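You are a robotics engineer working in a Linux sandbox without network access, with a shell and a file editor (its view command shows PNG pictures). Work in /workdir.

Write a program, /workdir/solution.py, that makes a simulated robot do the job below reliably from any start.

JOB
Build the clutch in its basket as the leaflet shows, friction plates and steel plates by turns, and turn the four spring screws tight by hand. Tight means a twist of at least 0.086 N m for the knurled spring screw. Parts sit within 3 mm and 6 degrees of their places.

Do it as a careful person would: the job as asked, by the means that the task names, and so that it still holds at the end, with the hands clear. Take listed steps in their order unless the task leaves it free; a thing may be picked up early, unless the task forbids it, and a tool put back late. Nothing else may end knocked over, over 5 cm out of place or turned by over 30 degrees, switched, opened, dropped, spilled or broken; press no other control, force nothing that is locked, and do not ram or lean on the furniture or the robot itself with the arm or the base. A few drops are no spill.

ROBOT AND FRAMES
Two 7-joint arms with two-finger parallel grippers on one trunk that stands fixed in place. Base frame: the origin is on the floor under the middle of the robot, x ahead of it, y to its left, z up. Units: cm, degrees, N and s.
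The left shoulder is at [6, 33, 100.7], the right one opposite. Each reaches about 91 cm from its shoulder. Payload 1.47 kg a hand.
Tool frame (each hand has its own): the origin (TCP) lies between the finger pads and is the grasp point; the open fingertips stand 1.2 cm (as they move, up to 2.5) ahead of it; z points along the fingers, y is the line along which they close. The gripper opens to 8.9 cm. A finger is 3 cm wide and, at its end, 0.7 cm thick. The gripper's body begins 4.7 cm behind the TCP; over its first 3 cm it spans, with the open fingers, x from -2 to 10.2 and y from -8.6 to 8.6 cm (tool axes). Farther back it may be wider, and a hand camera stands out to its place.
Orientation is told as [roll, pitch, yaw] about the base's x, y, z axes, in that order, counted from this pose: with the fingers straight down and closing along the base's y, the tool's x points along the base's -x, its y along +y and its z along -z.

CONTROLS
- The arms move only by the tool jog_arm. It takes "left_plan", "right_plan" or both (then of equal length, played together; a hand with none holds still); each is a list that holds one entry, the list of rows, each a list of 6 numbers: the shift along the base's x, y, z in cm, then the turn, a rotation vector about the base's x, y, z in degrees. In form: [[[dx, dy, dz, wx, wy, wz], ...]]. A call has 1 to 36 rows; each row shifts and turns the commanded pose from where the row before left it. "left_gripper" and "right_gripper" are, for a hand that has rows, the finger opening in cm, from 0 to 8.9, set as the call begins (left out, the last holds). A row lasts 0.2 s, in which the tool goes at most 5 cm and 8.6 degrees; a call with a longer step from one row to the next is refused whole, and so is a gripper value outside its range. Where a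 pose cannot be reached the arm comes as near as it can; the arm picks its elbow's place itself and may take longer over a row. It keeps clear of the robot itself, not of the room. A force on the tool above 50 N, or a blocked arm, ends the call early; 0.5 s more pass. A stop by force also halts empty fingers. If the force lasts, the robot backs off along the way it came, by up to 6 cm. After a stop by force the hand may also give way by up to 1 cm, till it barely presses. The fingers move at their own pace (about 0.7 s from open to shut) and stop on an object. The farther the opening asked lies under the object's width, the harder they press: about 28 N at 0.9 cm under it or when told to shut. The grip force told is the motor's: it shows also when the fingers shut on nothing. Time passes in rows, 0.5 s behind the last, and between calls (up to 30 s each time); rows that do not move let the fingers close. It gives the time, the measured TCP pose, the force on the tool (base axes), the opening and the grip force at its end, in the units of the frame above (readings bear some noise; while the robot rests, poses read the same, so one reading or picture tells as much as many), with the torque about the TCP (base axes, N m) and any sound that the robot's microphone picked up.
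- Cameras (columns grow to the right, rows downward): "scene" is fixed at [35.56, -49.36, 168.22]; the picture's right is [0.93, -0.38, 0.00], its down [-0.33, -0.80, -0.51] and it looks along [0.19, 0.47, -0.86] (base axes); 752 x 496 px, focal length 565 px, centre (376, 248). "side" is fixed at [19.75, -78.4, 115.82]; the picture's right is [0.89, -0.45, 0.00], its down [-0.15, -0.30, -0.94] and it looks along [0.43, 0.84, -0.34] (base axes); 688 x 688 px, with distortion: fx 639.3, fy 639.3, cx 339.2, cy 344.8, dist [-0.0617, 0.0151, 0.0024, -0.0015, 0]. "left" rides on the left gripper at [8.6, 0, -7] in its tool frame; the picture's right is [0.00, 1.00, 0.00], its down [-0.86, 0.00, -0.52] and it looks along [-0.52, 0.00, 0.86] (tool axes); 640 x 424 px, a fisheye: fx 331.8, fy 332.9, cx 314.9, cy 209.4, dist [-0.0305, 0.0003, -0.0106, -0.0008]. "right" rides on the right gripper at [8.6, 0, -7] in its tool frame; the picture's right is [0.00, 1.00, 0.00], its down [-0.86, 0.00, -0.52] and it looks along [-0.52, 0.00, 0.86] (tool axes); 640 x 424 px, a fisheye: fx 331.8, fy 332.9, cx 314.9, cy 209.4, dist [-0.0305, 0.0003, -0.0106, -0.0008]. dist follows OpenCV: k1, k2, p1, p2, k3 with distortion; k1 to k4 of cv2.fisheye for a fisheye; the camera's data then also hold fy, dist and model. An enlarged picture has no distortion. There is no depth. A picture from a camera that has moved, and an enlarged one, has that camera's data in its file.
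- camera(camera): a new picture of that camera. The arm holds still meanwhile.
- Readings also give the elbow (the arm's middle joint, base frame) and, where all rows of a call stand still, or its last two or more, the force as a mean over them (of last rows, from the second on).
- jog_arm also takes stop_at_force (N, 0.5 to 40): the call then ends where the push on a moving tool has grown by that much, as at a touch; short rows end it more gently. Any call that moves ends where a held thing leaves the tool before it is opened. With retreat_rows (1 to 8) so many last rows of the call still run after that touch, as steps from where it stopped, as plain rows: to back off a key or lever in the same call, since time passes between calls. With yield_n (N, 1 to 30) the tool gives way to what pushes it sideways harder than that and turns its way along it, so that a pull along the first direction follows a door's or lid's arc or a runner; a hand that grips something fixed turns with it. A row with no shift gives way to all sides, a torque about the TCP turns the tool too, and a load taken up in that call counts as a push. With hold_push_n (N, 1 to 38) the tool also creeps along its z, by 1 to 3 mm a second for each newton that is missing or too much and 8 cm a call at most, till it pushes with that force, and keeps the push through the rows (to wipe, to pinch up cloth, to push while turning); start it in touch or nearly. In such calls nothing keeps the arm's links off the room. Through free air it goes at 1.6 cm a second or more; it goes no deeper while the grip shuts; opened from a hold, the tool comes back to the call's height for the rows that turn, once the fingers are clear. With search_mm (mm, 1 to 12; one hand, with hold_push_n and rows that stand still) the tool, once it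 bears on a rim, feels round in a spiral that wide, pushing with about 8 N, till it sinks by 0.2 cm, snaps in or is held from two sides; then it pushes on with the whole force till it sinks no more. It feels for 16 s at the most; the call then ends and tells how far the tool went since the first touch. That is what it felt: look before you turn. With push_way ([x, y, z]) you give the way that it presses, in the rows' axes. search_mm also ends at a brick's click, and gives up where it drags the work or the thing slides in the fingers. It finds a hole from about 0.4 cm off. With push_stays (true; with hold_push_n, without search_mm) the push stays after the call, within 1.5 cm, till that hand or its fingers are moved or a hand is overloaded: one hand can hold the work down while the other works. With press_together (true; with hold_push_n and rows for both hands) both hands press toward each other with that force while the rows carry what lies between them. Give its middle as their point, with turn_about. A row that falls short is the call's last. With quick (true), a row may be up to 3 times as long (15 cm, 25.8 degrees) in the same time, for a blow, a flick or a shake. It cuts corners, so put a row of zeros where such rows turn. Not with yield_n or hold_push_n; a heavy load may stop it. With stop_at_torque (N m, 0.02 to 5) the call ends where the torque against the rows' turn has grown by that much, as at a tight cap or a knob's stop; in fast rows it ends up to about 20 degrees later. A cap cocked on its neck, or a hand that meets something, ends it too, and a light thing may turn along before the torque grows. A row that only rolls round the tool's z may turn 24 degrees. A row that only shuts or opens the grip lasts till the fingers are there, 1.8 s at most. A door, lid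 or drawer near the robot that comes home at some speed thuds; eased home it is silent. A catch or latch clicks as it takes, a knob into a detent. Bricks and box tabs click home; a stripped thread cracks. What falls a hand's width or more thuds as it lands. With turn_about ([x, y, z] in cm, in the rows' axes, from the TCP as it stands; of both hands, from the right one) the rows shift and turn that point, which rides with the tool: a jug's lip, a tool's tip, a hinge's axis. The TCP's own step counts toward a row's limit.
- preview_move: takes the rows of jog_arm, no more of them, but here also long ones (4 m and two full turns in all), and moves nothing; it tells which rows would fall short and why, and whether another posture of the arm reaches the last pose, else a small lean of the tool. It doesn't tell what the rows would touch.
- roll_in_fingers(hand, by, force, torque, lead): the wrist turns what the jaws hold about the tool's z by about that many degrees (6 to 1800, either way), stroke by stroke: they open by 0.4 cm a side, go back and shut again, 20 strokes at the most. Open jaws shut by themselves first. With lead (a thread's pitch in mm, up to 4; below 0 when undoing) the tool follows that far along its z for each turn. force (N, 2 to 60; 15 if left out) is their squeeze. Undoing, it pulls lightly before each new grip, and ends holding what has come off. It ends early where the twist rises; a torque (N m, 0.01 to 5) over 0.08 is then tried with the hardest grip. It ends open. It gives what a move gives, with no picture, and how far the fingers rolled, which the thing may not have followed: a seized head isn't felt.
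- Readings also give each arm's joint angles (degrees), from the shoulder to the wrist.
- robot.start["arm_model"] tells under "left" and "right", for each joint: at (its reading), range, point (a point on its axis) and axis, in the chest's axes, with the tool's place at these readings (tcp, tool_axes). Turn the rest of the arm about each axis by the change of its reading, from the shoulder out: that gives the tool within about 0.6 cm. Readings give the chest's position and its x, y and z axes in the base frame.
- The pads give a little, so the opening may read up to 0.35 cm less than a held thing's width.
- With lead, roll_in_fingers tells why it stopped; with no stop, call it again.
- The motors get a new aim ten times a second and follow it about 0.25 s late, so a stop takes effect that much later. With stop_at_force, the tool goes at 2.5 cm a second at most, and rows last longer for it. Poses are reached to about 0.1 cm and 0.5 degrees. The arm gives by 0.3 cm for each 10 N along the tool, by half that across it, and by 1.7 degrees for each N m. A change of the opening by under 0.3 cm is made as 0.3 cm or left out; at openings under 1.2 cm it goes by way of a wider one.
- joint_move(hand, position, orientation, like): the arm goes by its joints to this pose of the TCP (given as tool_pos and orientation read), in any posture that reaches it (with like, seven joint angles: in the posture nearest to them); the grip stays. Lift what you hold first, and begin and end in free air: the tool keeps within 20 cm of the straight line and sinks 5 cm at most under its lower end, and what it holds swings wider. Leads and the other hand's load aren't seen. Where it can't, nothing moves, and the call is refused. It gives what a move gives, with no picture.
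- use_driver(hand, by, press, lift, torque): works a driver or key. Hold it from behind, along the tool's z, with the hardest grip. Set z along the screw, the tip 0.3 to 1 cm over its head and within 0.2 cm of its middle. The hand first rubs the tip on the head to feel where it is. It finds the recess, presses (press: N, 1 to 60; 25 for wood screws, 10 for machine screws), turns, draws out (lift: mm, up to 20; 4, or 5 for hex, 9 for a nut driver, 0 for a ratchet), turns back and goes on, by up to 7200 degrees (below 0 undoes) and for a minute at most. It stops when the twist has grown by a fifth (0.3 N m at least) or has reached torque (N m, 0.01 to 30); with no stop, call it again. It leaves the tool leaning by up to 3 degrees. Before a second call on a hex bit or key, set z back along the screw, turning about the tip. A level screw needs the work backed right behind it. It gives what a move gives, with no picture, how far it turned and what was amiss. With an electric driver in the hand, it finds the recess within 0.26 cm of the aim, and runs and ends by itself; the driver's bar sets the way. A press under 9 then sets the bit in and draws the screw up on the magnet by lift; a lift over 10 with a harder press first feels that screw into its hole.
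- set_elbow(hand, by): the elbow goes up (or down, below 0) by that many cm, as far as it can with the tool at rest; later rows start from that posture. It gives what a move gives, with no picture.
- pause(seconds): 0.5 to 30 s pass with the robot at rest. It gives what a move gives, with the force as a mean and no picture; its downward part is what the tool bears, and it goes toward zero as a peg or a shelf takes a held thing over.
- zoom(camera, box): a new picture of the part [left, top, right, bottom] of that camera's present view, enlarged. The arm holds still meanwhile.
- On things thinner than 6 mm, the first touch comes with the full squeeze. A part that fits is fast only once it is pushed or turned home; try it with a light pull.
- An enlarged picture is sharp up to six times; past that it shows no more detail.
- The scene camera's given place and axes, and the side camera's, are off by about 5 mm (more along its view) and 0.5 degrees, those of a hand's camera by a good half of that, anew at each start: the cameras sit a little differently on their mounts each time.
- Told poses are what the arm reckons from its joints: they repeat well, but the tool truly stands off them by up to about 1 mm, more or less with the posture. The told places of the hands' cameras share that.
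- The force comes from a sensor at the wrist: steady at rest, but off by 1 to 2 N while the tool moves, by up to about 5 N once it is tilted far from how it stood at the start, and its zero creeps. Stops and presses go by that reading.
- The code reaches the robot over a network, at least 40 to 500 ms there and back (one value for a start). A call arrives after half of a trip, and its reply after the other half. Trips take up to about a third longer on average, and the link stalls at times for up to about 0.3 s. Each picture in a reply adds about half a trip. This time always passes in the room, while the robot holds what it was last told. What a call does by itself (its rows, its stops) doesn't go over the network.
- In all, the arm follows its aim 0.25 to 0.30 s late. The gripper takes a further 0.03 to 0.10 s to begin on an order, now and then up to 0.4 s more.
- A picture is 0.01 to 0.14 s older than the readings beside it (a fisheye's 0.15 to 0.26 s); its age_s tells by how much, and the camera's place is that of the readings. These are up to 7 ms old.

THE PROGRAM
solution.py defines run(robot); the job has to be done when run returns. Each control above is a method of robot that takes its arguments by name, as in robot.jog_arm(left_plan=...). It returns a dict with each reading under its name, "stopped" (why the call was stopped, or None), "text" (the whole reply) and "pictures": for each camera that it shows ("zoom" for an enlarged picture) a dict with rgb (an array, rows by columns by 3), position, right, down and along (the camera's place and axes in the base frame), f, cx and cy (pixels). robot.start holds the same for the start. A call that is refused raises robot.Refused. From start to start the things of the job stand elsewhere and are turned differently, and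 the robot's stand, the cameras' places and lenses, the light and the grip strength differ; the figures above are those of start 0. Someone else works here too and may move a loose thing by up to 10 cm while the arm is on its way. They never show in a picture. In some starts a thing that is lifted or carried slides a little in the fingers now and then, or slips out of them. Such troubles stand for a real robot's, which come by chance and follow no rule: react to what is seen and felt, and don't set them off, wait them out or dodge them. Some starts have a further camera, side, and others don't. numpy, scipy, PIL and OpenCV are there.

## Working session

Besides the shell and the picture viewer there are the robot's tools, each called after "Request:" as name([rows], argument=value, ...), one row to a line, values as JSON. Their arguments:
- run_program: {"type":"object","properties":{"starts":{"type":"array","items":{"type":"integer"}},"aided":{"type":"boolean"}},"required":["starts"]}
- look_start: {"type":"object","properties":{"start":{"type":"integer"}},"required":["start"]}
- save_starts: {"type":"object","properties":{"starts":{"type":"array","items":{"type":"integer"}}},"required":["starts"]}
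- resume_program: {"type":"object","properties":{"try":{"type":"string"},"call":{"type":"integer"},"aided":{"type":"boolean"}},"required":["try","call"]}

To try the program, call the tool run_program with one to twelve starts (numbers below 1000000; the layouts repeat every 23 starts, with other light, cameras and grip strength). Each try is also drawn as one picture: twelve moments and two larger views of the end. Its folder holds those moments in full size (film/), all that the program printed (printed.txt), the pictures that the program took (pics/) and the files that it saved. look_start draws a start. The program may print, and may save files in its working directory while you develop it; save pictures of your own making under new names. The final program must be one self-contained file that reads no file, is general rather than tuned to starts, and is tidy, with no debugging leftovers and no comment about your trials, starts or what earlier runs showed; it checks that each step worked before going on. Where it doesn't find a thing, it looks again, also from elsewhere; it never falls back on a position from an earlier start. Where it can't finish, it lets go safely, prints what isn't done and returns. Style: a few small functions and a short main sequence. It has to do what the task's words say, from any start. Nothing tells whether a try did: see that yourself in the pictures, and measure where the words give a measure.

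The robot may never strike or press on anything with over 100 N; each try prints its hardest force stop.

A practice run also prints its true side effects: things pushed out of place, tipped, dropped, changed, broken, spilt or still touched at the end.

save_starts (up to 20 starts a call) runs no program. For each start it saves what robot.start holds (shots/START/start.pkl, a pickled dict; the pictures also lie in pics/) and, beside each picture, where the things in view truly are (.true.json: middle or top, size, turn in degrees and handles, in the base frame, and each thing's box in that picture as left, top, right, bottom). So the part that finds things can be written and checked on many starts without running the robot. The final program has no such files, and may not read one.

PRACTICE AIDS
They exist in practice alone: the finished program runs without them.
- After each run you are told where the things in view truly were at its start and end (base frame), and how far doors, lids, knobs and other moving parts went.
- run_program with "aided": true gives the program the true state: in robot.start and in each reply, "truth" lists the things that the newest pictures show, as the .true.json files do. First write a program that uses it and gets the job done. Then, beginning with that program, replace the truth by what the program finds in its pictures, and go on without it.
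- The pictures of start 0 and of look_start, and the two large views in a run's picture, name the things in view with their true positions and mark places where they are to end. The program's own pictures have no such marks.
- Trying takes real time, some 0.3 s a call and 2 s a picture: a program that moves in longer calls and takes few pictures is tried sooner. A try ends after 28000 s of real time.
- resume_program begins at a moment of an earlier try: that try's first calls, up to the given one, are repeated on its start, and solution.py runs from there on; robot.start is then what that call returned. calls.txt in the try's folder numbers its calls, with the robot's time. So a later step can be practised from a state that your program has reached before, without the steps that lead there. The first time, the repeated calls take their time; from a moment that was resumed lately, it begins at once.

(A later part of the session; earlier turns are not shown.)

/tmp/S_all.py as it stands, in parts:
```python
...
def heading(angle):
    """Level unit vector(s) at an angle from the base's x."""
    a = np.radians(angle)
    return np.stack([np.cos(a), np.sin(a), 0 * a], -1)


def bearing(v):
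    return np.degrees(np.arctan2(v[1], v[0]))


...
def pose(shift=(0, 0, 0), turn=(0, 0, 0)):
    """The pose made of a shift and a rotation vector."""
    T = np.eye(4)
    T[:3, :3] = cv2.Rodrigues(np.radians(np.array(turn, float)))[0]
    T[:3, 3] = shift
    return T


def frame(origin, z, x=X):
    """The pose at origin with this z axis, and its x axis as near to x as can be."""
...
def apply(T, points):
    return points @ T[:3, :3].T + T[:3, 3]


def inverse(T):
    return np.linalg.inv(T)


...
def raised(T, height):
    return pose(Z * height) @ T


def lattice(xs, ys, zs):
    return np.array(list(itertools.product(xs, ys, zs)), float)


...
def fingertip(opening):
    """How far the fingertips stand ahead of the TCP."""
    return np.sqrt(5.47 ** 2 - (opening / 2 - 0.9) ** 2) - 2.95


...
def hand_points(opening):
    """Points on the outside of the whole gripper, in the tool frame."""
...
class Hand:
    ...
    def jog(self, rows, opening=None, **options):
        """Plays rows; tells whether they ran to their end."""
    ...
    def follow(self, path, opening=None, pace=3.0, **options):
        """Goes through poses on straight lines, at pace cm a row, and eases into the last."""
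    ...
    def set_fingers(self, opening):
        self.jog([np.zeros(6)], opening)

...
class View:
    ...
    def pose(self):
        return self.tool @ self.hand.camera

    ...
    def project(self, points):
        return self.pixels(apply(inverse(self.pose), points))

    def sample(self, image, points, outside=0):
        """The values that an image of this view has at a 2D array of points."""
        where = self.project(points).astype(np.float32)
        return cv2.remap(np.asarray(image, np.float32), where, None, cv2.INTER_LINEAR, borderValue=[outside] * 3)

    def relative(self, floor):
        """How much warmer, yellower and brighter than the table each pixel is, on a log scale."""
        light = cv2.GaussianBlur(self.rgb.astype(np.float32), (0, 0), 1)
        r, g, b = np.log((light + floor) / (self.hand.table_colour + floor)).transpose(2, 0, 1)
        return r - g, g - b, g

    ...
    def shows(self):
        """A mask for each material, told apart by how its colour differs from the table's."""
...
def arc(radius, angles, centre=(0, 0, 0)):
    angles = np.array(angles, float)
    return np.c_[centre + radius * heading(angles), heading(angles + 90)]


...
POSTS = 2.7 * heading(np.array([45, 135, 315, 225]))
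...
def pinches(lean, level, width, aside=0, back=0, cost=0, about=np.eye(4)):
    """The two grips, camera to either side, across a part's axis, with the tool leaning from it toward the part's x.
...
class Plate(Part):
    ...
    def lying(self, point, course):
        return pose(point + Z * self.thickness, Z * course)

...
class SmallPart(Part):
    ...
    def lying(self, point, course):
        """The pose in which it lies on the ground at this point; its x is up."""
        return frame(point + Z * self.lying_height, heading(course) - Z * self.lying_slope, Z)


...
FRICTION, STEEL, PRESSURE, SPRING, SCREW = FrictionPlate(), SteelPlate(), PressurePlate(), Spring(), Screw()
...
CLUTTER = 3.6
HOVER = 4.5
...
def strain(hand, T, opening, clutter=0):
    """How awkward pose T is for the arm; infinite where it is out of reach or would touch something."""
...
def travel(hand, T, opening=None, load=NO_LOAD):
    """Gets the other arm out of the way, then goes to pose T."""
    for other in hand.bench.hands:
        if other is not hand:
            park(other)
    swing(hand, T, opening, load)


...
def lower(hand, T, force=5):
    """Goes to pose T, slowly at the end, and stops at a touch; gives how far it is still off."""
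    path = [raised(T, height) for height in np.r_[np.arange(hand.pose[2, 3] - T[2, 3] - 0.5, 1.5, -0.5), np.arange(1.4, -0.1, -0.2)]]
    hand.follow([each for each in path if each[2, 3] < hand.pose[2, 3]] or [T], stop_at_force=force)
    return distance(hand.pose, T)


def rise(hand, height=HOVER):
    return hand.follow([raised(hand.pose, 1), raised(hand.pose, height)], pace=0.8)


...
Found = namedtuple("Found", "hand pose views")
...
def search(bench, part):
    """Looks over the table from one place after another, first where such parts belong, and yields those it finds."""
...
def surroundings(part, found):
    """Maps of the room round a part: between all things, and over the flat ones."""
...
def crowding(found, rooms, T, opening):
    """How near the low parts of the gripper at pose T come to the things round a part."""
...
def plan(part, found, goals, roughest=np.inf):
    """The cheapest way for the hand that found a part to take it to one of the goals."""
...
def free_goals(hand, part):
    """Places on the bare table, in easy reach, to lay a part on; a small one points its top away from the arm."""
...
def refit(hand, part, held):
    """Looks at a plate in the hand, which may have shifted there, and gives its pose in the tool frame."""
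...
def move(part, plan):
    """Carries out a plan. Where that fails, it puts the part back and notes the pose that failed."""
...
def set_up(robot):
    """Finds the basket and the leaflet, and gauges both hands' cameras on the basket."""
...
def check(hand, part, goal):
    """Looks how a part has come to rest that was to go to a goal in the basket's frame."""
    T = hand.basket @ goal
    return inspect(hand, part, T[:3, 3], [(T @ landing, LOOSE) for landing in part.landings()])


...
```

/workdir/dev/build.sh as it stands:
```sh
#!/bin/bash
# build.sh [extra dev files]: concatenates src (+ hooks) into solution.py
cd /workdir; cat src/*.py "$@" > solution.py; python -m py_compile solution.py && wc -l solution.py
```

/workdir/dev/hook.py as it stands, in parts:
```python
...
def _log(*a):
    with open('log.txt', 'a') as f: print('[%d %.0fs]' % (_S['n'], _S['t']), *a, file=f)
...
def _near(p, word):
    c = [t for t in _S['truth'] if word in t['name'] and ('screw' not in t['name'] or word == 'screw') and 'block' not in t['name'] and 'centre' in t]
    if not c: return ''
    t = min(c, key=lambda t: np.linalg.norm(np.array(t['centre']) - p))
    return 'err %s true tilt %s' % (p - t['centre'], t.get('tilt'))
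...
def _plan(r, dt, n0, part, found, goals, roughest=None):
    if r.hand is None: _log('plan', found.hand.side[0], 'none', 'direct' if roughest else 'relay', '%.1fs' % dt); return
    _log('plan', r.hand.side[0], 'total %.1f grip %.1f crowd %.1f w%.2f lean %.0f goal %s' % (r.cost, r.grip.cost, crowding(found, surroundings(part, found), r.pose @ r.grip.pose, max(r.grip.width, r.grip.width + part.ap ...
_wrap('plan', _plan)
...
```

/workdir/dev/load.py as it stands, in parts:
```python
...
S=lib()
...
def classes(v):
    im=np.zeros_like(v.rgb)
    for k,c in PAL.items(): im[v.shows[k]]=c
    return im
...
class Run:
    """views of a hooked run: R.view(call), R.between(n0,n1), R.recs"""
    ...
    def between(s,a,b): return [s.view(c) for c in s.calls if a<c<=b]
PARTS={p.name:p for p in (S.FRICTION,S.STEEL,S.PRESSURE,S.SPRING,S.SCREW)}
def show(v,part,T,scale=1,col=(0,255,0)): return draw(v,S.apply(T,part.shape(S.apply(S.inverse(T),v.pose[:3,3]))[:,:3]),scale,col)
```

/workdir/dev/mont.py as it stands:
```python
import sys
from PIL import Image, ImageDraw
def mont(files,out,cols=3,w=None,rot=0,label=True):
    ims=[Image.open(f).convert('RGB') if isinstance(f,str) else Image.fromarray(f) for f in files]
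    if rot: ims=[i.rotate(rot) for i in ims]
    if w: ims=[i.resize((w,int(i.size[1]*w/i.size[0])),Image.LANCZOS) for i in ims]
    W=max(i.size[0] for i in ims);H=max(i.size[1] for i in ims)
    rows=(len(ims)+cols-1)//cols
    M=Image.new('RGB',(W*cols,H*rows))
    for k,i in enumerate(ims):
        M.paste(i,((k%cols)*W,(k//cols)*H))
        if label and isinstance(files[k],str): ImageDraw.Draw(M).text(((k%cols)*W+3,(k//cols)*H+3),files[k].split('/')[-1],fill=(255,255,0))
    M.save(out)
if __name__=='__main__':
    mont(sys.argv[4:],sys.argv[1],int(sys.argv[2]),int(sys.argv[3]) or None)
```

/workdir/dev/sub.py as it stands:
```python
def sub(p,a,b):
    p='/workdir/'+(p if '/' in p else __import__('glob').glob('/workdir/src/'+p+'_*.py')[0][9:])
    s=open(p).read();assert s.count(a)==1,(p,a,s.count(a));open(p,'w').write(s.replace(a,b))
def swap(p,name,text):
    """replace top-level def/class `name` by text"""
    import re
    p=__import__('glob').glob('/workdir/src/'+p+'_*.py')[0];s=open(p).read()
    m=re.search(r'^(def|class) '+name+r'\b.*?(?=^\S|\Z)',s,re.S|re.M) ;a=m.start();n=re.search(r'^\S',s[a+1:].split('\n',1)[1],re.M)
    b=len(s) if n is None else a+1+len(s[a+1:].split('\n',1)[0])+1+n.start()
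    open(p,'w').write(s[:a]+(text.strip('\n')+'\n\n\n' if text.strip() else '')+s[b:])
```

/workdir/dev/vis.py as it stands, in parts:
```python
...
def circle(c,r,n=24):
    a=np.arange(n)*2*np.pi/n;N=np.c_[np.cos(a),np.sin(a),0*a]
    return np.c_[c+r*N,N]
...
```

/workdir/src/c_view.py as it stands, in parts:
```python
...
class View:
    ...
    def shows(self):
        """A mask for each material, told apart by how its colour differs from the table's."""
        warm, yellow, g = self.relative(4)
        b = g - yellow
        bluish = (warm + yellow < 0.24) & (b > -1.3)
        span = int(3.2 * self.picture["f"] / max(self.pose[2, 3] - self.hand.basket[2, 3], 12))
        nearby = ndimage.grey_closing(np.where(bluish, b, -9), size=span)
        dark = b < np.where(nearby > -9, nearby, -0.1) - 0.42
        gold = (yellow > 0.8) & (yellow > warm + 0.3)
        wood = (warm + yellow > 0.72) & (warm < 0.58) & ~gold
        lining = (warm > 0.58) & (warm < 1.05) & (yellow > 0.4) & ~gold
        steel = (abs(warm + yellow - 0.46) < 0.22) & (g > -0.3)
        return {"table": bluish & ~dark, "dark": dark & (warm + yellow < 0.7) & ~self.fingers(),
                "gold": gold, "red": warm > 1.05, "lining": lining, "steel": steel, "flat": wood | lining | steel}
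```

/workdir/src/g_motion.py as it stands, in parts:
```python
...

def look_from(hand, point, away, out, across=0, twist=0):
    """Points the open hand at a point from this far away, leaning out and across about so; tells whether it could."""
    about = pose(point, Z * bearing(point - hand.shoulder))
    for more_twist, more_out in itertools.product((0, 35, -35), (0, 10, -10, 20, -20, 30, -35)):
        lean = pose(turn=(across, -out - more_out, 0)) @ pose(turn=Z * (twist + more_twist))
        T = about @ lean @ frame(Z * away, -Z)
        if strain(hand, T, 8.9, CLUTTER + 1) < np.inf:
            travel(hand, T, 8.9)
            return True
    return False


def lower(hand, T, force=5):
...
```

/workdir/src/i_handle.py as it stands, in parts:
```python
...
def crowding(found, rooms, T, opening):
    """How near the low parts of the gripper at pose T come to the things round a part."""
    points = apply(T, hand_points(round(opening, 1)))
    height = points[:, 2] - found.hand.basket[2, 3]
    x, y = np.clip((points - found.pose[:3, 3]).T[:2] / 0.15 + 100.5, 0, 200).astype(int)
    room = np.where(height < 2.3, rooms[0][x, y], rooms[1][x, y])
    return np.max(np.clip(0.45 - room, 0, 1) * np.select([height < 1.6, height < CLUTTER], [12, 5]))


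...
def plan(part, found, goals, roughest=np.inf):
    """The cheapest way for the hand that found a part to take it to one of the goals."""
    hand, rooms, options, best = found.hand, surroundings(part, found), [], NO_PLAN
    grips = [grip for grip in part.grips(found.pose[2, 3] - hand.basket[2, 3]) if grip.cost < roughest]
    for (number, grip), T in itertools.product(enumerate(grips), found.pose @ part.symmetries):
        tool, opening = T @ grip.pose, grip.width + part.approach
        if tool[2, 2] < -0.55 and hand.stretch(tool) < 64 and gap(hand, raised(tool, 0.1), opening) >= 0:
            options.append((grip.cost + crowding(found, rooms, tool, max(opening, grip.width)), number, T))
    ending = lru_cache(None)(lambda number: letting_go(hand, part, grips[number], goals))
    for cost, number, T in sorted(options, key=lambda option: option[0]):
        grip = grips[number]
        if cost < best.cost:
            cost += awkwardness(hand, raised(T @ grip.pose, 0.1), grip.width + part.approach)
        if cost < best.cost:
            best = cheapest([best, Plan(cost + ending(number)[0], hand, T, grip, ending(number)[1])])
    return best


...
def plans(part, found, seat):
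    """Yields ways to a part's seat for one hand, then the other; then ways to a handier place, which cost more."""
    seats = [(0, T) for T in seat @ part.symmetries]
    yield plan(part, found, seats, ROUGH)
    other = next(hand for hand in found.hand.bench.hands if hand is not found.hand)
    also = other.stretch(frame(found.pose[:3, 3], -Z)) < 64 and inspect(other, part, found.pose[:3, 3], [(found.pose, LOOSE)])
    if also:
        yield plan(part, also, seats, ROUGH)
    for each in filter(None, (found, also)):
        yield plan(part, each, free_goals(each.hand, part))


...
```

View /tmp/v/a.png

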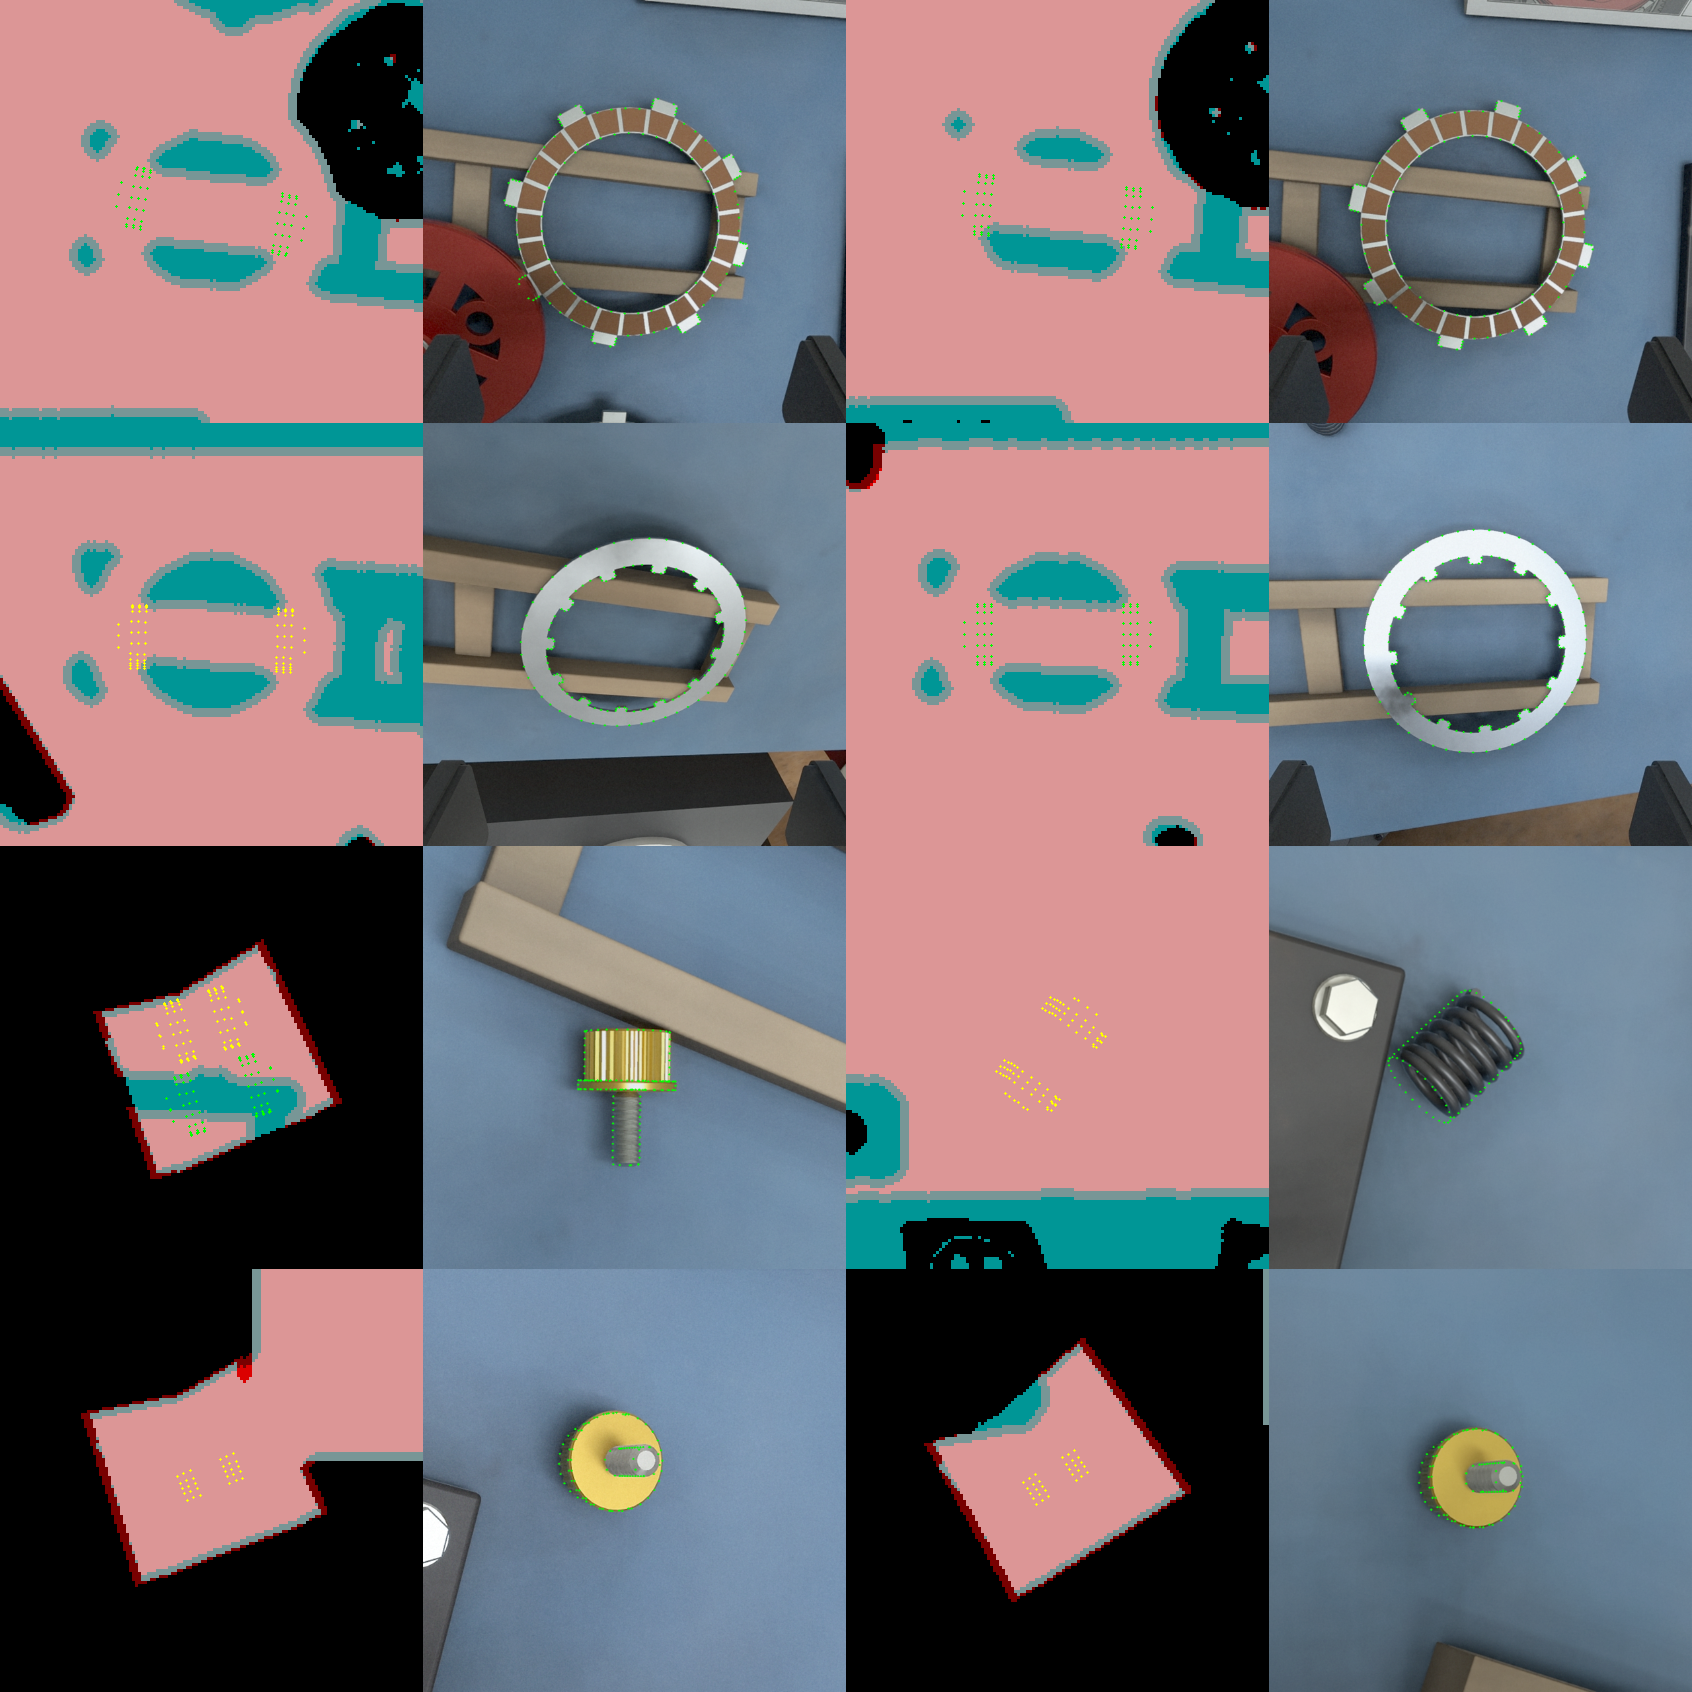

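```bash
cd /workdir && python - <<'E'
import sys; sys.path.insert(0,'dev')
from sub import *
sub('i','crowding(found, rooms, tool, max(opening, grip.width))','crowding(found, rooms, tool, opening)')
sub('dev/hook.py','max(r.grip.width, r.grip.width + part.approach)','r.grip.width + part.approach')
E
cat > dev/x_ring.py <<'E'


def run(robot):
    bench = set_up(robot)
    for part in (FRICTION, STEEL):
        found = next(search(bench, part)); hand = found.hand
        p = plan(part, found, free_goals(hand, part)); move(part, p)
        goal = p.goal
        for k, (turn, width, press, more) in enumerate([(0, part.holds[0][1], 0.12, 0.4), (15, part.holds[1][1], 0.12, 0.4), (0, part.holds[0][1], 0.2, 0.8), (15, part.holds[1][1], 0.2, 0.8), (7, part.holds[1][1], 0.0, 0.6)]):
            found = check(hand, part, goal)
            if not found: _log('lost'); break
            goal = inverse(hand.basket) @ found.pose
            tools = [found.pose @ s @ pinches(0, -part.thickness - 0.2, width - 0.7, about=pose(turn=Z * turn))[0].pose for s in part.symmetries]
            T = min(tools, key=lambda T: strain(hand, raised(T, 1), 6))
            travel(hand, raised(T, HOVER), width - 0.7)
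            lower(hand, T, 3)
            _log('tip z', hand.pose[2, 3] - fingertip(hand.opening), hand.force)
            hand.jog([[0, 0, -press, 0, 0, 0]] + [np.zeros(6)] * 3); _log('pressed', hand.force)
            hand.set_fingers(width + more); _log('spread', hand.force, hand.opening)
            down = hand.pose; held = inverse(hand.pose) @ found.pose
            rise(hand)
            hand.follow([pose([0, 8, 0]) @ hand.pose, hand.pose], pace=4.8)
            try: refit(hand, part, held)
            except Trouble: pass
            _log('RESULT', part.name, turn, press, more, _near(found.pose[:3, 3], part.name))
            lower(hand, raised(down, 0.3)); hand.set_fingers(width - 0.7); rise(hand)
E
dev/build.sh dev/x_ring.py dev/hook.py
```

```text
1234 solution.py
```

Request:
run_program(starts=[7], aided=true)

```text
start 7: the program ran to its end; ended at 124 s after 44 calls; force stops 0; side effects: none; picture: runs/024_start7/film.png
truly, at the start (base frame, cm): brown friction plate middle [34.1, 28.8, 75.5], turned -92.0 degrees; plain steel plate middle [34.5, -13.2, 75.5], turned -83.0 degrees; brown friction plate middle [34.6, 44.2, 75.5], turned -74.0 degrees; plain steel plate middle [33.4, -28.2, 75.5], turned -61.0 degrees; brown friction plate middle [49.6, 28.2, 75.5], turned -56.0 degrees; red pressure plate middle [46.0, 44.3, 76.3], turned 22.0 degrees; clutch spring middle [42.0, -3.3, 75.1], turned -165.0 degrees; clutch spring middle [54.6, -3.0, 75.1], turned 172.0 degrees; clutch spring middle [44.2, -20.7, 75.1], turned 159.0 degrees; clutch spring middle [43.7, -14.2, 75.1], turned 4.0 degrees; knurled spring screw middle [50.3, -10.0, 76.0], turned -92.0 degrees; knurled spring screw middle [57.6, -18.3, 75.0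], turned -114.0 degrees; knurled spring screw middle [71.3, -20.9, 75.0], turned -36.0 degrees; knurled spring screw middle [56.1, -29.0, 75.0], turned -52.0 degrees; wooden plate rest middle [33.9, -20.7, 74.7], turned -94.0 degrees; drilled screw block middle [50.0, -16.6, 75.1], turned -92.0 degrees
truly, at the end (base frame, cm): brown friction plate middle [34.1, 28.8, 75.5], turned -92.0 degrees; plain steel plate middle [34.5, -13.2, 75.5], turned -83.0 degrees; brown friction plate middle [34.6, 44.2, 75.5], turned -74.0 degrees; plain steel plate middle [33.4, -28.2, 75.5], turned -61.0 degrees; brown friction plate middle [49.6, 28.2, 75.5], turned -56.0 degrees; red pressure plate middle [46.0, 44.3, 76.3], turned 22.0 degrees; clutch spring middle [42.0, -3.3, 75.1], turned -165.0 degrees; clutch spring middle [54.6, -3.0, 75.1], turned 172.0 degrees; clutch spring middle [44.2, -20.7, 75.1], turned 159.0 degrees; clutch spring middle [43.7, -14.2, 75.1], turned 4.0 degrees; knurled spring screw middle [50.3, -10.0, 76.0], turned -92.0 degrees; knurled spring screw middle [57.6, -18.3, 75.0], turned -114.0 degrees; knurled spring screw middle [71.3, -20.9, 75.0], turned -36.0 degrees; knurled spring screw middle [56.1, -29.0, 75.0], turned -52.0 degrees; wooden plate rest middle [34.4, 36.5, 74.7], turned -92.0 degrees; wooden plate rest middle [49.9, 35.9, 74.7], turned -92.0 degrees
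 the {part.name}")
<run_path>.Trouble: the fingers met something on their way to the friction plate
```

```bash
cd /workdir && cut -c1-170 runs/024_start7/log.txt | grep -v -e candidates -e 'jog_arm' -e 'lower off' -e calibrate | tail -60
```

```text
[37 105s] inspect l friction plate q0.95 [34.58 44.14 75.6 ] tilt 0 err [-0.02 -0.06  0.1 ] true tilt 0 0.6s
[39 110s] plan l total 13.7 grip 1.0 crowd 12.0 w6.72 lean 7 goal [12.82 49.99  1.03] 1.6s
[41 116s]   reach_for q0.90 [34.58 44.14 75.6 ] tilt 0 err [-0.02 -0.06  0.1 ] true tilt 0 out [0. 0. 0.]
[42 120s] pick TROUBLE the fingers met something on their way to the friction plate
[42 120s] put_back
[44 124s] Traceback (most recent call last):
  File "solution.py", line 1232, in run
    try: _run(_Robot(robot))
         ~~~~^^^^^^^^^^^^^^^
  File "solution.py", line 1140, in run
    p = plan(part, found, free_goals(hand, part)); move(part, p)
                                                   ~~~~^^^^^^^^^
  File "solution.py", line 1035, in move
    held = pick(hand, part, T, grip, way_out(part, T, view))
  File "solution.py", line 1198, in g
    try: r = f(*a, **k)
             ~^^^^^^^^^
  File "solution.py", line 996, in pick
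    raise Trouble(f"the fingers met something on their way to the {part.name}")
<run_path>.Trouble: the fingers met something on their way to the friction plate
```

```bash
cd /workdir && cat > dev/rooms.py <<'E'
"""rooms.py RUN CALL...: free-space maps and plans for the inspections ending near these calls"""
import sys,time; sys.path.insert(0,'/workdir/dev')
from load import *
from mont import mont
ims=[];R=Run(sys.argv[1]);ins=[r for r in R.recs if r[0]=='inspect' and r[5] is not None]
for c in map(int,sys.argv[2:]):
    r=min(ins,key=lambda r:abs(r[2]-c));p=PARTS[r[3]];vs=R.between(r[1],r[2]);h=vs[-1].hand
    f=S.Found(h,r[5],vs);seat=S.pose(S.POSTS[3]+S.Z*(8.5 if p is S.SCREW else 6.7)) if isinstance(p,S.SmallPart) else S.pose(S.Z*4)
    a=S.plan(p,f,[(0,T) for T in seat@p.symmetries],S.ROUGH)
    place=h.shoulder*[1,1,0]+[56,0,74];goals=[(abs(tu)/120,S.inverse(h.basket)@p.lying(place,tu)) for tu in range(-180,180,30)]
    b=S.plan(p,f,goals);print(r[2],p.name,r[5][:3,3],'direct %.1f relay %.1f'%(a.cost,b.cost),b.grip and '%.1f w%.2f'%(b.grip.cost,b.grip.width))
    rooms=S.surroundings(p,f);im=np.dstack([(rooms[0]>0)*120+(rooms[0]>.45)*100,(rooms[1]>0)*150,(rooms[1]>0)*150]).astype('uint8');im=cv2.resize(im[30:171,30:171],None,fx=3,fy=3,interpolation=0)
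    for pl,col in((a,(0,255,0)),(b,(255,255,0))):
        if pl.hand is None or (pl is b and a.cost<6): continue
        P=S.apply(pl.pose@pl.grip.pose,S.hand_points(round(pl.grip.width+p.approach,1)));P=P[P[:,2]<76.3]
        for x,y in (P-r[5][:3,3])[:,:2]/.15+70.5: cv2.circle(im,(int(3*y),int(3*x)),1,col,-1)
    ims+=[im,cv2.resize(show(vs[0],p,r[5]),(423,423)),cv2.resize(classes(vs[0]),(423,423)),cv2.resize(classes(vs[1]),(423,423))]
mont(ims,'/tmp/v/a.png',4)
E
python dev/rooms.py 024_start7 37
```

```text
37 friction plate [34.58 44.14 75.75] direct 14.8 relay 14.6 1.0 w6.72
```

View /tmp/v/a.png

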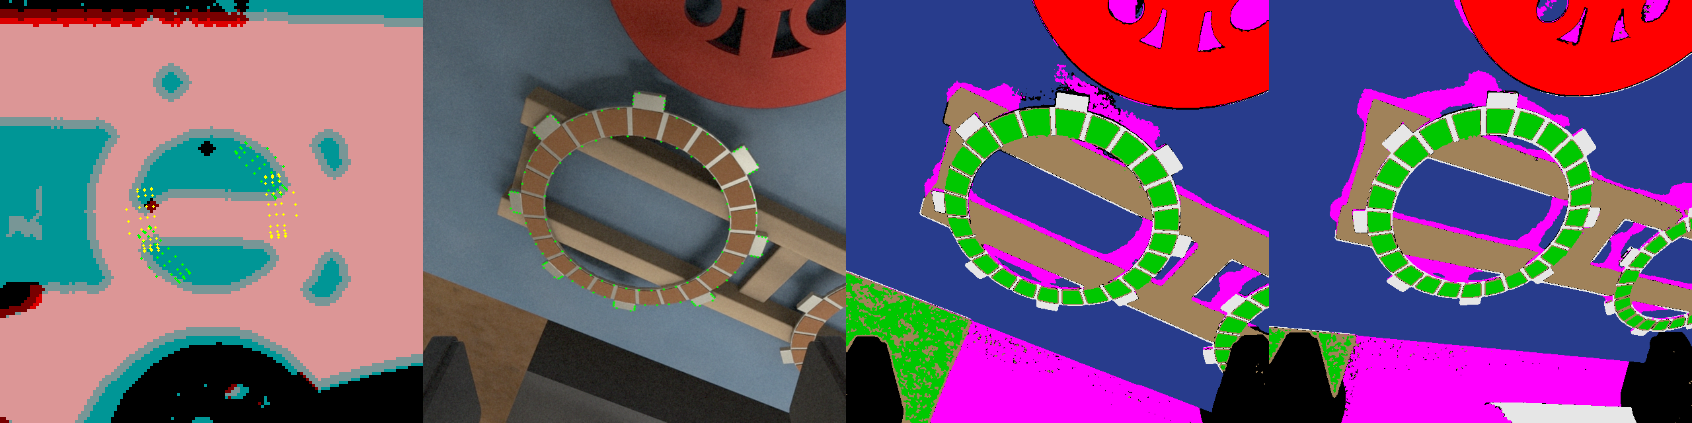

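```bash
cd /workdir && cat > /tmp/t5.py <<'E'
import sys,time; sys.path.insert(0,'/workdir/dev')
from load import *
from scipy import ndimage
for name in sorted(glob.glob('/workdir/runs/022_start*'))+['/workdir/runs/021_start0']:
    R=Run(name);sp=[];sh=[];on=[]
    for r in R.recs:
        if r[0]!='inspect' or r[5] is None or r[3] not in('spring','friction plate','steel plate'): continue
        seated=np.linalg.norm(r[5][:2,3]-R.H['left'].basket[:2,3])<5
        if seated and r[3]!='spring': continue
        for v in R.between(r[1],r[2])[:1]:
            w,y,g=v.relative(4);b=g-y;bl=(w+y<.24)&(b>-1.3)
            span=int(3.2*v.picture['f']/max(v.pose[2,3]-74,12));nb=ndimage.grey_closing(np.where(bl,b,-9),size=span);d=b-np.where(nb>-9,nb,-.1)
            if r[3]=='spring':
                P=S.apply(r[5],np.vstack([S.arc(.78,range(0,360,6),S.Z*h)[:,:3] for h in(.5,1)]))[None];(on if seated else sp).append(np.c_[v.sample(w+y,P)[0],v.sample(d,P)[0]])
            else:
                m=np.zeros(b.shape,'uint8');cv2.fillConvexPoly(m,v.project(S.apply(r[5],S.arc(3.8,range(0,360,10))[:,:3])).astype('int32'),1);m=(m>0)&v.shows['dark']&(w+y<.3)
                sh.append(np.c_[(w+y)[m],d[m]])
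    f=lambda a:(np.percentile(np.vstack(a),[15,50,85],axis=0).T.round(2).tolist() if a and len(np.vstack(a)) else None)
    print(name[-7:],'spring',f(sp),'shadow',f(sh),'seated',f(on))
E
python /tmp/t5.py
```

```text
_start1 spring [[0.3, 0.4, 0.41], [-1.11, -0.45, -0.07]] shadow [[0.06, 0.1, 0.2], [-0.67, -0.51, -0.44]] seated [[0.4, 0.43, 0.69], [-1.17, -0.78, -0.32]]
start13 spring None shadow [[0.02, 0.09, 0.21], [-0.6, -0.5, -0.44]] seated None
start16 spring [[0.28, 0.4, 0.41], [-1.13, -0.58, -0.09]] shadow [[0.04, 0.08, 0.12], [-0.7, -0.54, -0.45]] seated [[0.4, 0.43, 0.99], [-1.24, -0.82, -0.32]]
start19 spring [[0.27, 0.39, 0.42], [-1.08, -0.52, -0.1]] shadow [[-0.01, 0.04, 0.15], [-0.79, -0.56, -0.46]] seated [[0.4, 0.42, 0.64], [-1.14, -0.68, -0.22]]
_start2 spring [[0.09, 0.38, 0.43], [-1.2, -0.87, -0.23]] shadow [[0.02, 0.07, 0.12], [-0.71, -0.53, -0.45]] seated [[0.41, 0.46, 1.66], [-1.05, -0.74, -0.22]]
start20 spring [[0.23, 0.38, 0.4], [-1.29, -0.64, -0.1]] shadow [[-0.04, 0.03, 0.14], [-1.22, -0.72, -0.49]] seated [[0.38, 0.41, 1.24], [-1.06, -0.56, -0.03]]
_start3 spring [[0.33, 0.41, 0.42], [-1.05, -0.49, -0.11]] shadow [[0.05, 0.09, 0.18], [-0.76, -0.56, -0.45]] seated [[0.41, 0.47, 0.72], [-1.18, -0.8, -0.26]]
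_start7 spring [[0.31, 0.39, 0.41], [-1.08, -0.55, -0.23]] shadow [[0.02, 0.06, 0.15], [-0.92, -0.67, -0.48]] seated [[0.39, 0.41, 0.66], [-1.03, -0.64, -0.22]]
_start0 spring [[0.29, 0.4, 0.41], [-1.08, -0.6, -0.13]] shadow [[0.03, 0.07, 0.16], [-0.73, -0.54, -0.45]] seated [[0.41, 0.45, 0.71], [-1.17, -0.9, -0.43]]
```

```bash
cd /workdir && python - <<'E'
import sys; sys.path.insert(0,'dev')
from sub import *
sub('c','"table": bluish & ~dark,','"table": bluish & ~(dark & (warm + yellow > 0.17)),')
sub('i','np.clip(0.45 - room, 0, 1) * np.select([height < 1.6, height < CLUTTER], [12, 5])','np.maximum(0.45 - room, 0) * np.select([height < 1.6, height < CLUTTER], [10, 4])')
sub('i','''    for each in filter(None, (found, also)):
''','''    for each in filter(None, () if isinstance(part, Ring) else (found, also)):
''')
swap('g','look_from','''
def look_from(hand, point, away, out, across=0, twist=0):
    """Points the open hand at a point from this far away, leaning out and across about so; tells whether it could."""
    about = pose(point, Z * bearing(point - hand.shoulder)) @ pose(turn=X * across)
    changes = lattice((0, 10, -10, 20, -20, 30, -35), (0, 35, -35, 70, -70, 105, -105), [0])
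    for more_out, turn, _ in sorted(changes, key=lambda change: abs(change[0]) + abs(change[1]) / 6):
        T = about @ pose(turn=Z * turn) @ pose(turn=-Y * (out + more_out)) @ frame(Z * away, -Z, heading(twist))
        if strain(hand, T, 8.9, CLUTTER + 1) < np.inf:
            travel(hand, T, 8.9)
            return True
    return False
''')
E
dev/build.sh dev/x_ring.py dev/hook.py
```

```text
1234 solution.py
```

Request:
run_program(starts=[7], aided=true)

```text
start 7: the program ran to its end; ended at 612 s after 248 calls; force stops 0; side effects: none; picture: runs/025_start7/film.png
truly, at the start (base frame, cm): brown friction plate middle [34.1, 28.8, 75.5], turned -92.0 degrees; plain steel plate middle [34.5, -13.2, 75.5], turned -83.0 degrees; brown friction plate middle [34.6, 44.2, 75.5], turned -74.0 degrees; plain steel plate middle [33.4, -28.2, 75.5], turned -61.0 degrees; brown friction plate middle [49.6, 28.2, 75.5], turned -56.0 degrees; red pressure plate middle [46.0, 44.3, 76.3], turned 22.0 degrees; clutch spring middle [42.0, -3.3, 75.1], turned -165.0 degrees; clutch spring middle [54.6, -3.0, 75.1], turned 172.0 degrees; clutch spring middle [44.2, -20.7, 75.1], turned 159.0 degrees; clutch spring middle [43.7, -14.2, 75.1], turned 4.0 degrees; knurled spring screw middle [50.3, -10.0, 76.0], turned -92.0 degrees; knurled spring screw middle [57.6, -18.3, 75.0], turned -114.0 degrees; knurled spring screw middle [71.3, -20.9, 75.0], turned -36.0 degrees; knurled spring screw middle [56.1, -29.0, 75.0], turned -52.0 degrees; wooden plate rest middle [33.9, -20.7, 74.7], turned -94.0 degrees; drilled screw block middle [50.0, -16.6, 75.1], turned -92.0 degrees
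truly, at the end (base frame, cm): brown friction plate middle [34.1, 28.8, 75.5], turned -92.0 degrees; plain steel plate middle [34.5, -13.2, 75.5], turned -83.0 degrees; brown friction plate middle [43.0, 59.3, 74.1], turned -9.0 degrees; plain steel plate middle [61.6, -39.0, 74.1], turned -67.0 degrees; brown friction plate middle [49.6, 28.2, 75.5], turned -56.0 degrees; red pressure plate middle [46.0, 44.3, 76.3], turned 22.0 degrees; clutch spring middle [42.0, -3.3, 75.1], turned -165.0 degrees; clutch spring middle [54.6, -3.0, 75.1], turned 172.0 degrees; clutch spring middle [44.2, -20.7, 75.1], turned 159.0 degrees; clutch spring middle [43.7, -14.2, 75.1], turned 4.0 degrees; knurled spring screw middle [50.3, -10.0, 76.0], turned -92.0 degrees; knurled spring screw middle [57.6, -18.3, 75.0], turned -114.0 degrees; knurled spring screw middle [71.3, -20.9, 75.0], turned -36.0 degrees; knurled spring screw middle [56.1, -29.0, 75.0], turned -52.0 degrees; drilled screw block middle [50.0, -16.6, 75.1], turned -92.0 degrees; wooden plate rest middle [34.4, 36.5, 74.7], turned -92.0 degrees
```

```bash
cd /workdir && cut -c1-170 runs/025_start7/log.txt | grep -v -e candidates -e 'jog_arm' -e 'lower off' -e '^  ' | tail -70
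```

```text
[39 118s] inspect l friction plate q0.76 [34.59 44.17 75.63] tilt 1 err [-0.01 -0.03  0.13] true tilt 0 0.7s
[42 129s] plan l total 1.9 grip 1.0 crowd 0.1 w6.72 lean 7 goal [-1.08 50.4   1.03] 0.3s
[45 136s]   reach_for q0.88 [34.59 44.17 75.63] tilt 1 err [-0.01 -0.03  0.13] true tilt 0 out [0. 0. 0.]
[49 145s]   refit q0.83 moved [0.02 0.05 0.14 0.76 0.4  0.16] [34.61 44.14 80.04] tilt 0 err [ 0.01 -0.06 -0.06] true tilt 1
[52 152s]   refit q0.88 moved [ 0.03 -0.01  0.01 -0.17  0.39 -0.11] [42.72 59.46 79.28] tilt 0 err [ 0.02 -0.04 -0.12] true tilt 1
[63 175s] inspect l friction plate q1.00 [42.69 59.49 74.07] tilt 0 err [-0.01 -0.01 -0.03] true tilt 0 0.9s
[66 187s] tip z 74.02125015474128 [0.6 0.2 0.3]
[67 188s] pressed [-0.1  0.3  2.4]
[68 190s] spread [-0.2  0.2  2.4] 7.13
[71 195s] refit TROUBLE the friction plate is not in the hand as it should be
[71 195s] RESULT friction plate 0 0.12 0.4 err [-0.01 -0.01  0.12] true tilt 0
[81 218s] inspect l friction plate q1.00 [42.73 59.44 74.08] tilt 0 err [ 0.03 -0.06 -0.02] true tilt 0 1.0s
[84 229s] tip z 73.99125015474128 [0.2 0.  0.2]
[85 231s] pressed [ 0.  -0.4  2.5]
[86 232s] spread [-0.3 -0.3  3.2] 7.13
[89 238s] refit TROUBLE the friction plate is not in the hand as it should be
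[89 238s] RESULT friction plate 15 0.12 0.4 err [-0.07  0.04  0.13] true tilt 0
[99 260s] inspect l friction plate q0.99 [42.79 59.41 74.11] tilt 0 err [-0.01  0.01  0.01] true tilt 0 1.0s
[102 270s] tip z 74.00125015474127 [ 0.1 -0.1  0.4]
[103 272s] pressed [-1.3 -0.9  4.4]
[104 274s] spread [ 0.1 -0.1 -0.1] 7.48
[107 279s] refit TROUBLE the friction plate is not in the hand as it should be
[107 279s] RESULT friction plate 0 0.2 0.8 err [-0.01 -0.09  0.16] true tilt 0
[117 300s] inspect l friction plate q1.00 [42.8  59.4  74.11] tilt 0 err [ 0.   -0.1   0.01] true tilt 0 1.0s
[120 313s] tip z 74.01125015474128 [ 0.2 -0.1  0.3]
[121 314s] pressed [-1.6 -1.2  5. ]
[122 316s] spread [ 0.1 -0.5  0.3] 7.48
[125 322s] refit TROUBLE the friction plate is not in the hand as it should be
[125 322s] RESULT friction plate 15 0.2 0.8 err [-0.1  -0.    0.16] true tilt 0
[135 345s] inspect l friction plate q0.99 [42.88 59.37 74.1 ] tilt 0 err [-0.02 -0.03  0.  ] true tilt 0 1.0s
[138 356s] tip z 74.00125015474127 [-0.2 -0.3  0.3]
[139 358s] pressed [ 0.  -0.5  0.4]
[140 359s] spread [ 0.  -0.2  0.2] 7.28
[143 365s] refit TROUBLE the friction plate is not in the hand as it should be
[143 365s] RESULT friction plate 7 0.0 0.6 err [-0.12  0.07  0.15] true tilt 0
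[157 399s] inspect r steel plate q1.00 [ 33.41 -28.2   75.4 ] tilt 0 err [ 0.01  0.   -0.1 ] true tilt 0 0.6s
[159 406s] plan r total 3.9 grip 1.9 crowd 1.1 w6.56 lean 13 goal [ 17.68 -47.97   1.01] 0.2s
[161 411s]   reach_for q0.99 [ 33.41 -28.2   75.4 ] tilt 0 err [ 0.01  0.   -0.1 ] true tilt 0 out [0. 0. 0.]
[165 420s]   refit q0.61 moved [ 0.04 -0.04 -0.06  0.08  1.28 -0.01] [ 33.41 -28.15  79.93] tilt 1 err [ 0.01 -0.05 -0.17] true tilt 0
[167 426s]   refit q0.78 moved [-0.03  0.01 -0.07  0.06 -1.54 -0.08] [ 61.67 -39.11  79.52] tilt 1 err [ 0.07 -0.11 -0.08] true tilt 1
[176 445s] inspect r steel plate q1.00 [ 61.59 -38.94  74.01] tilt 0 err [-0.01 -0.14 -0.09] true tilt 0 1.0s
[178 454s] tip z 74.03263109474996 [-0.2  0.4  0.1]
[179 455s] pressed [-0.6  0.3  2.2]
[180 457s] spread [-0.3  0.3  0.3] 6.95
[183 462s] refit TROUBLE the steel plate is not in the hand as it should be
[183 462s] RESULT steel plate 0 0.12 0.4 err [-0.01 -0.04  0.01] true tilt 0
[192 481s] inspect r steel plate q1.00 [ 61.58 -38.94  74.  ] tilt 0 err [-0.02 -0.04 -0.1 ] true tilt 0 1.0s
[194 490s] tip z 74.03093145760916 [-0.1  0.2 -0.1]
[195 491s] pressed [-0.4 -0.2  1.9]
[196 493s] spread [0.1 0.  0.6] 6.89
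[199 498s] refit TROUBLE the steel plate is not in the hand as it should be
[199 498s] RESULT steel plate 15 0.12 0.4 err [-0.01 -0.04  0.  ] true tilt 0
[208 517s] inspect r steel plate q1.00 [ 61.61 -39.03  74.01] tilt 0 err [ 0.01 -0.13 -0.09] true tilt 0 0.9s
[210 525s] tip z 74.04263109474996 [0.  0.4 0. ]
[211 527s] pressed [-1.5  0.3  3.3]
[212 528s] spread [-0.1  0.4  0.3] 7.33
[215 534s] refit TROUBLE the steel plate is not in the hand as it should be
[215 534s] RESULT steel plate 0 0.2 0.8 err [ 0.01 -0.13  0.01] true tilt 0
[223 551s] inspect r steel plate q1.00 [ 61.61 -39.04  74.01] tilt 0 err [ 0.01 -0.14 -0.09] true tilt 0 1.0s
[225 560s] tip z 74.0407097744381 [-0.5  0.4  0.2]
[226 562s] pressed [-1.8  0.4  3.2]
[227 563s] spread [-0.4  0.3  0. ] 7.33
[230 568s] refit TROUBLE the steel plate is not in the hand as it should be
[230 568s] RESULT steel plate 15 0.2 0.8 err [ 0.01 -0.14  0.01] true tilt 0
[238 586s] inspect r steel plate q1.00 [ 61.62 -39.04  73.96] tilt 0 err [ 0.02 -0.14 -0.14] true tilt 0 0.9s
[240 594s] tip z 74.0407097744381 [-0.3  0.7  0.1]
[241 596s] pressed [-0.2  0.6  0. ]
[242 597s] spread [-0.1  0.5 -0.3] 7.08
[245 603s] refit TROUBLE the steel plate is not in the hand as it should be
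[245 603s] RESULT steel plate 7 0.0 0.6 err [ 0.02 -0.04 -0.04] true tilt 0
```

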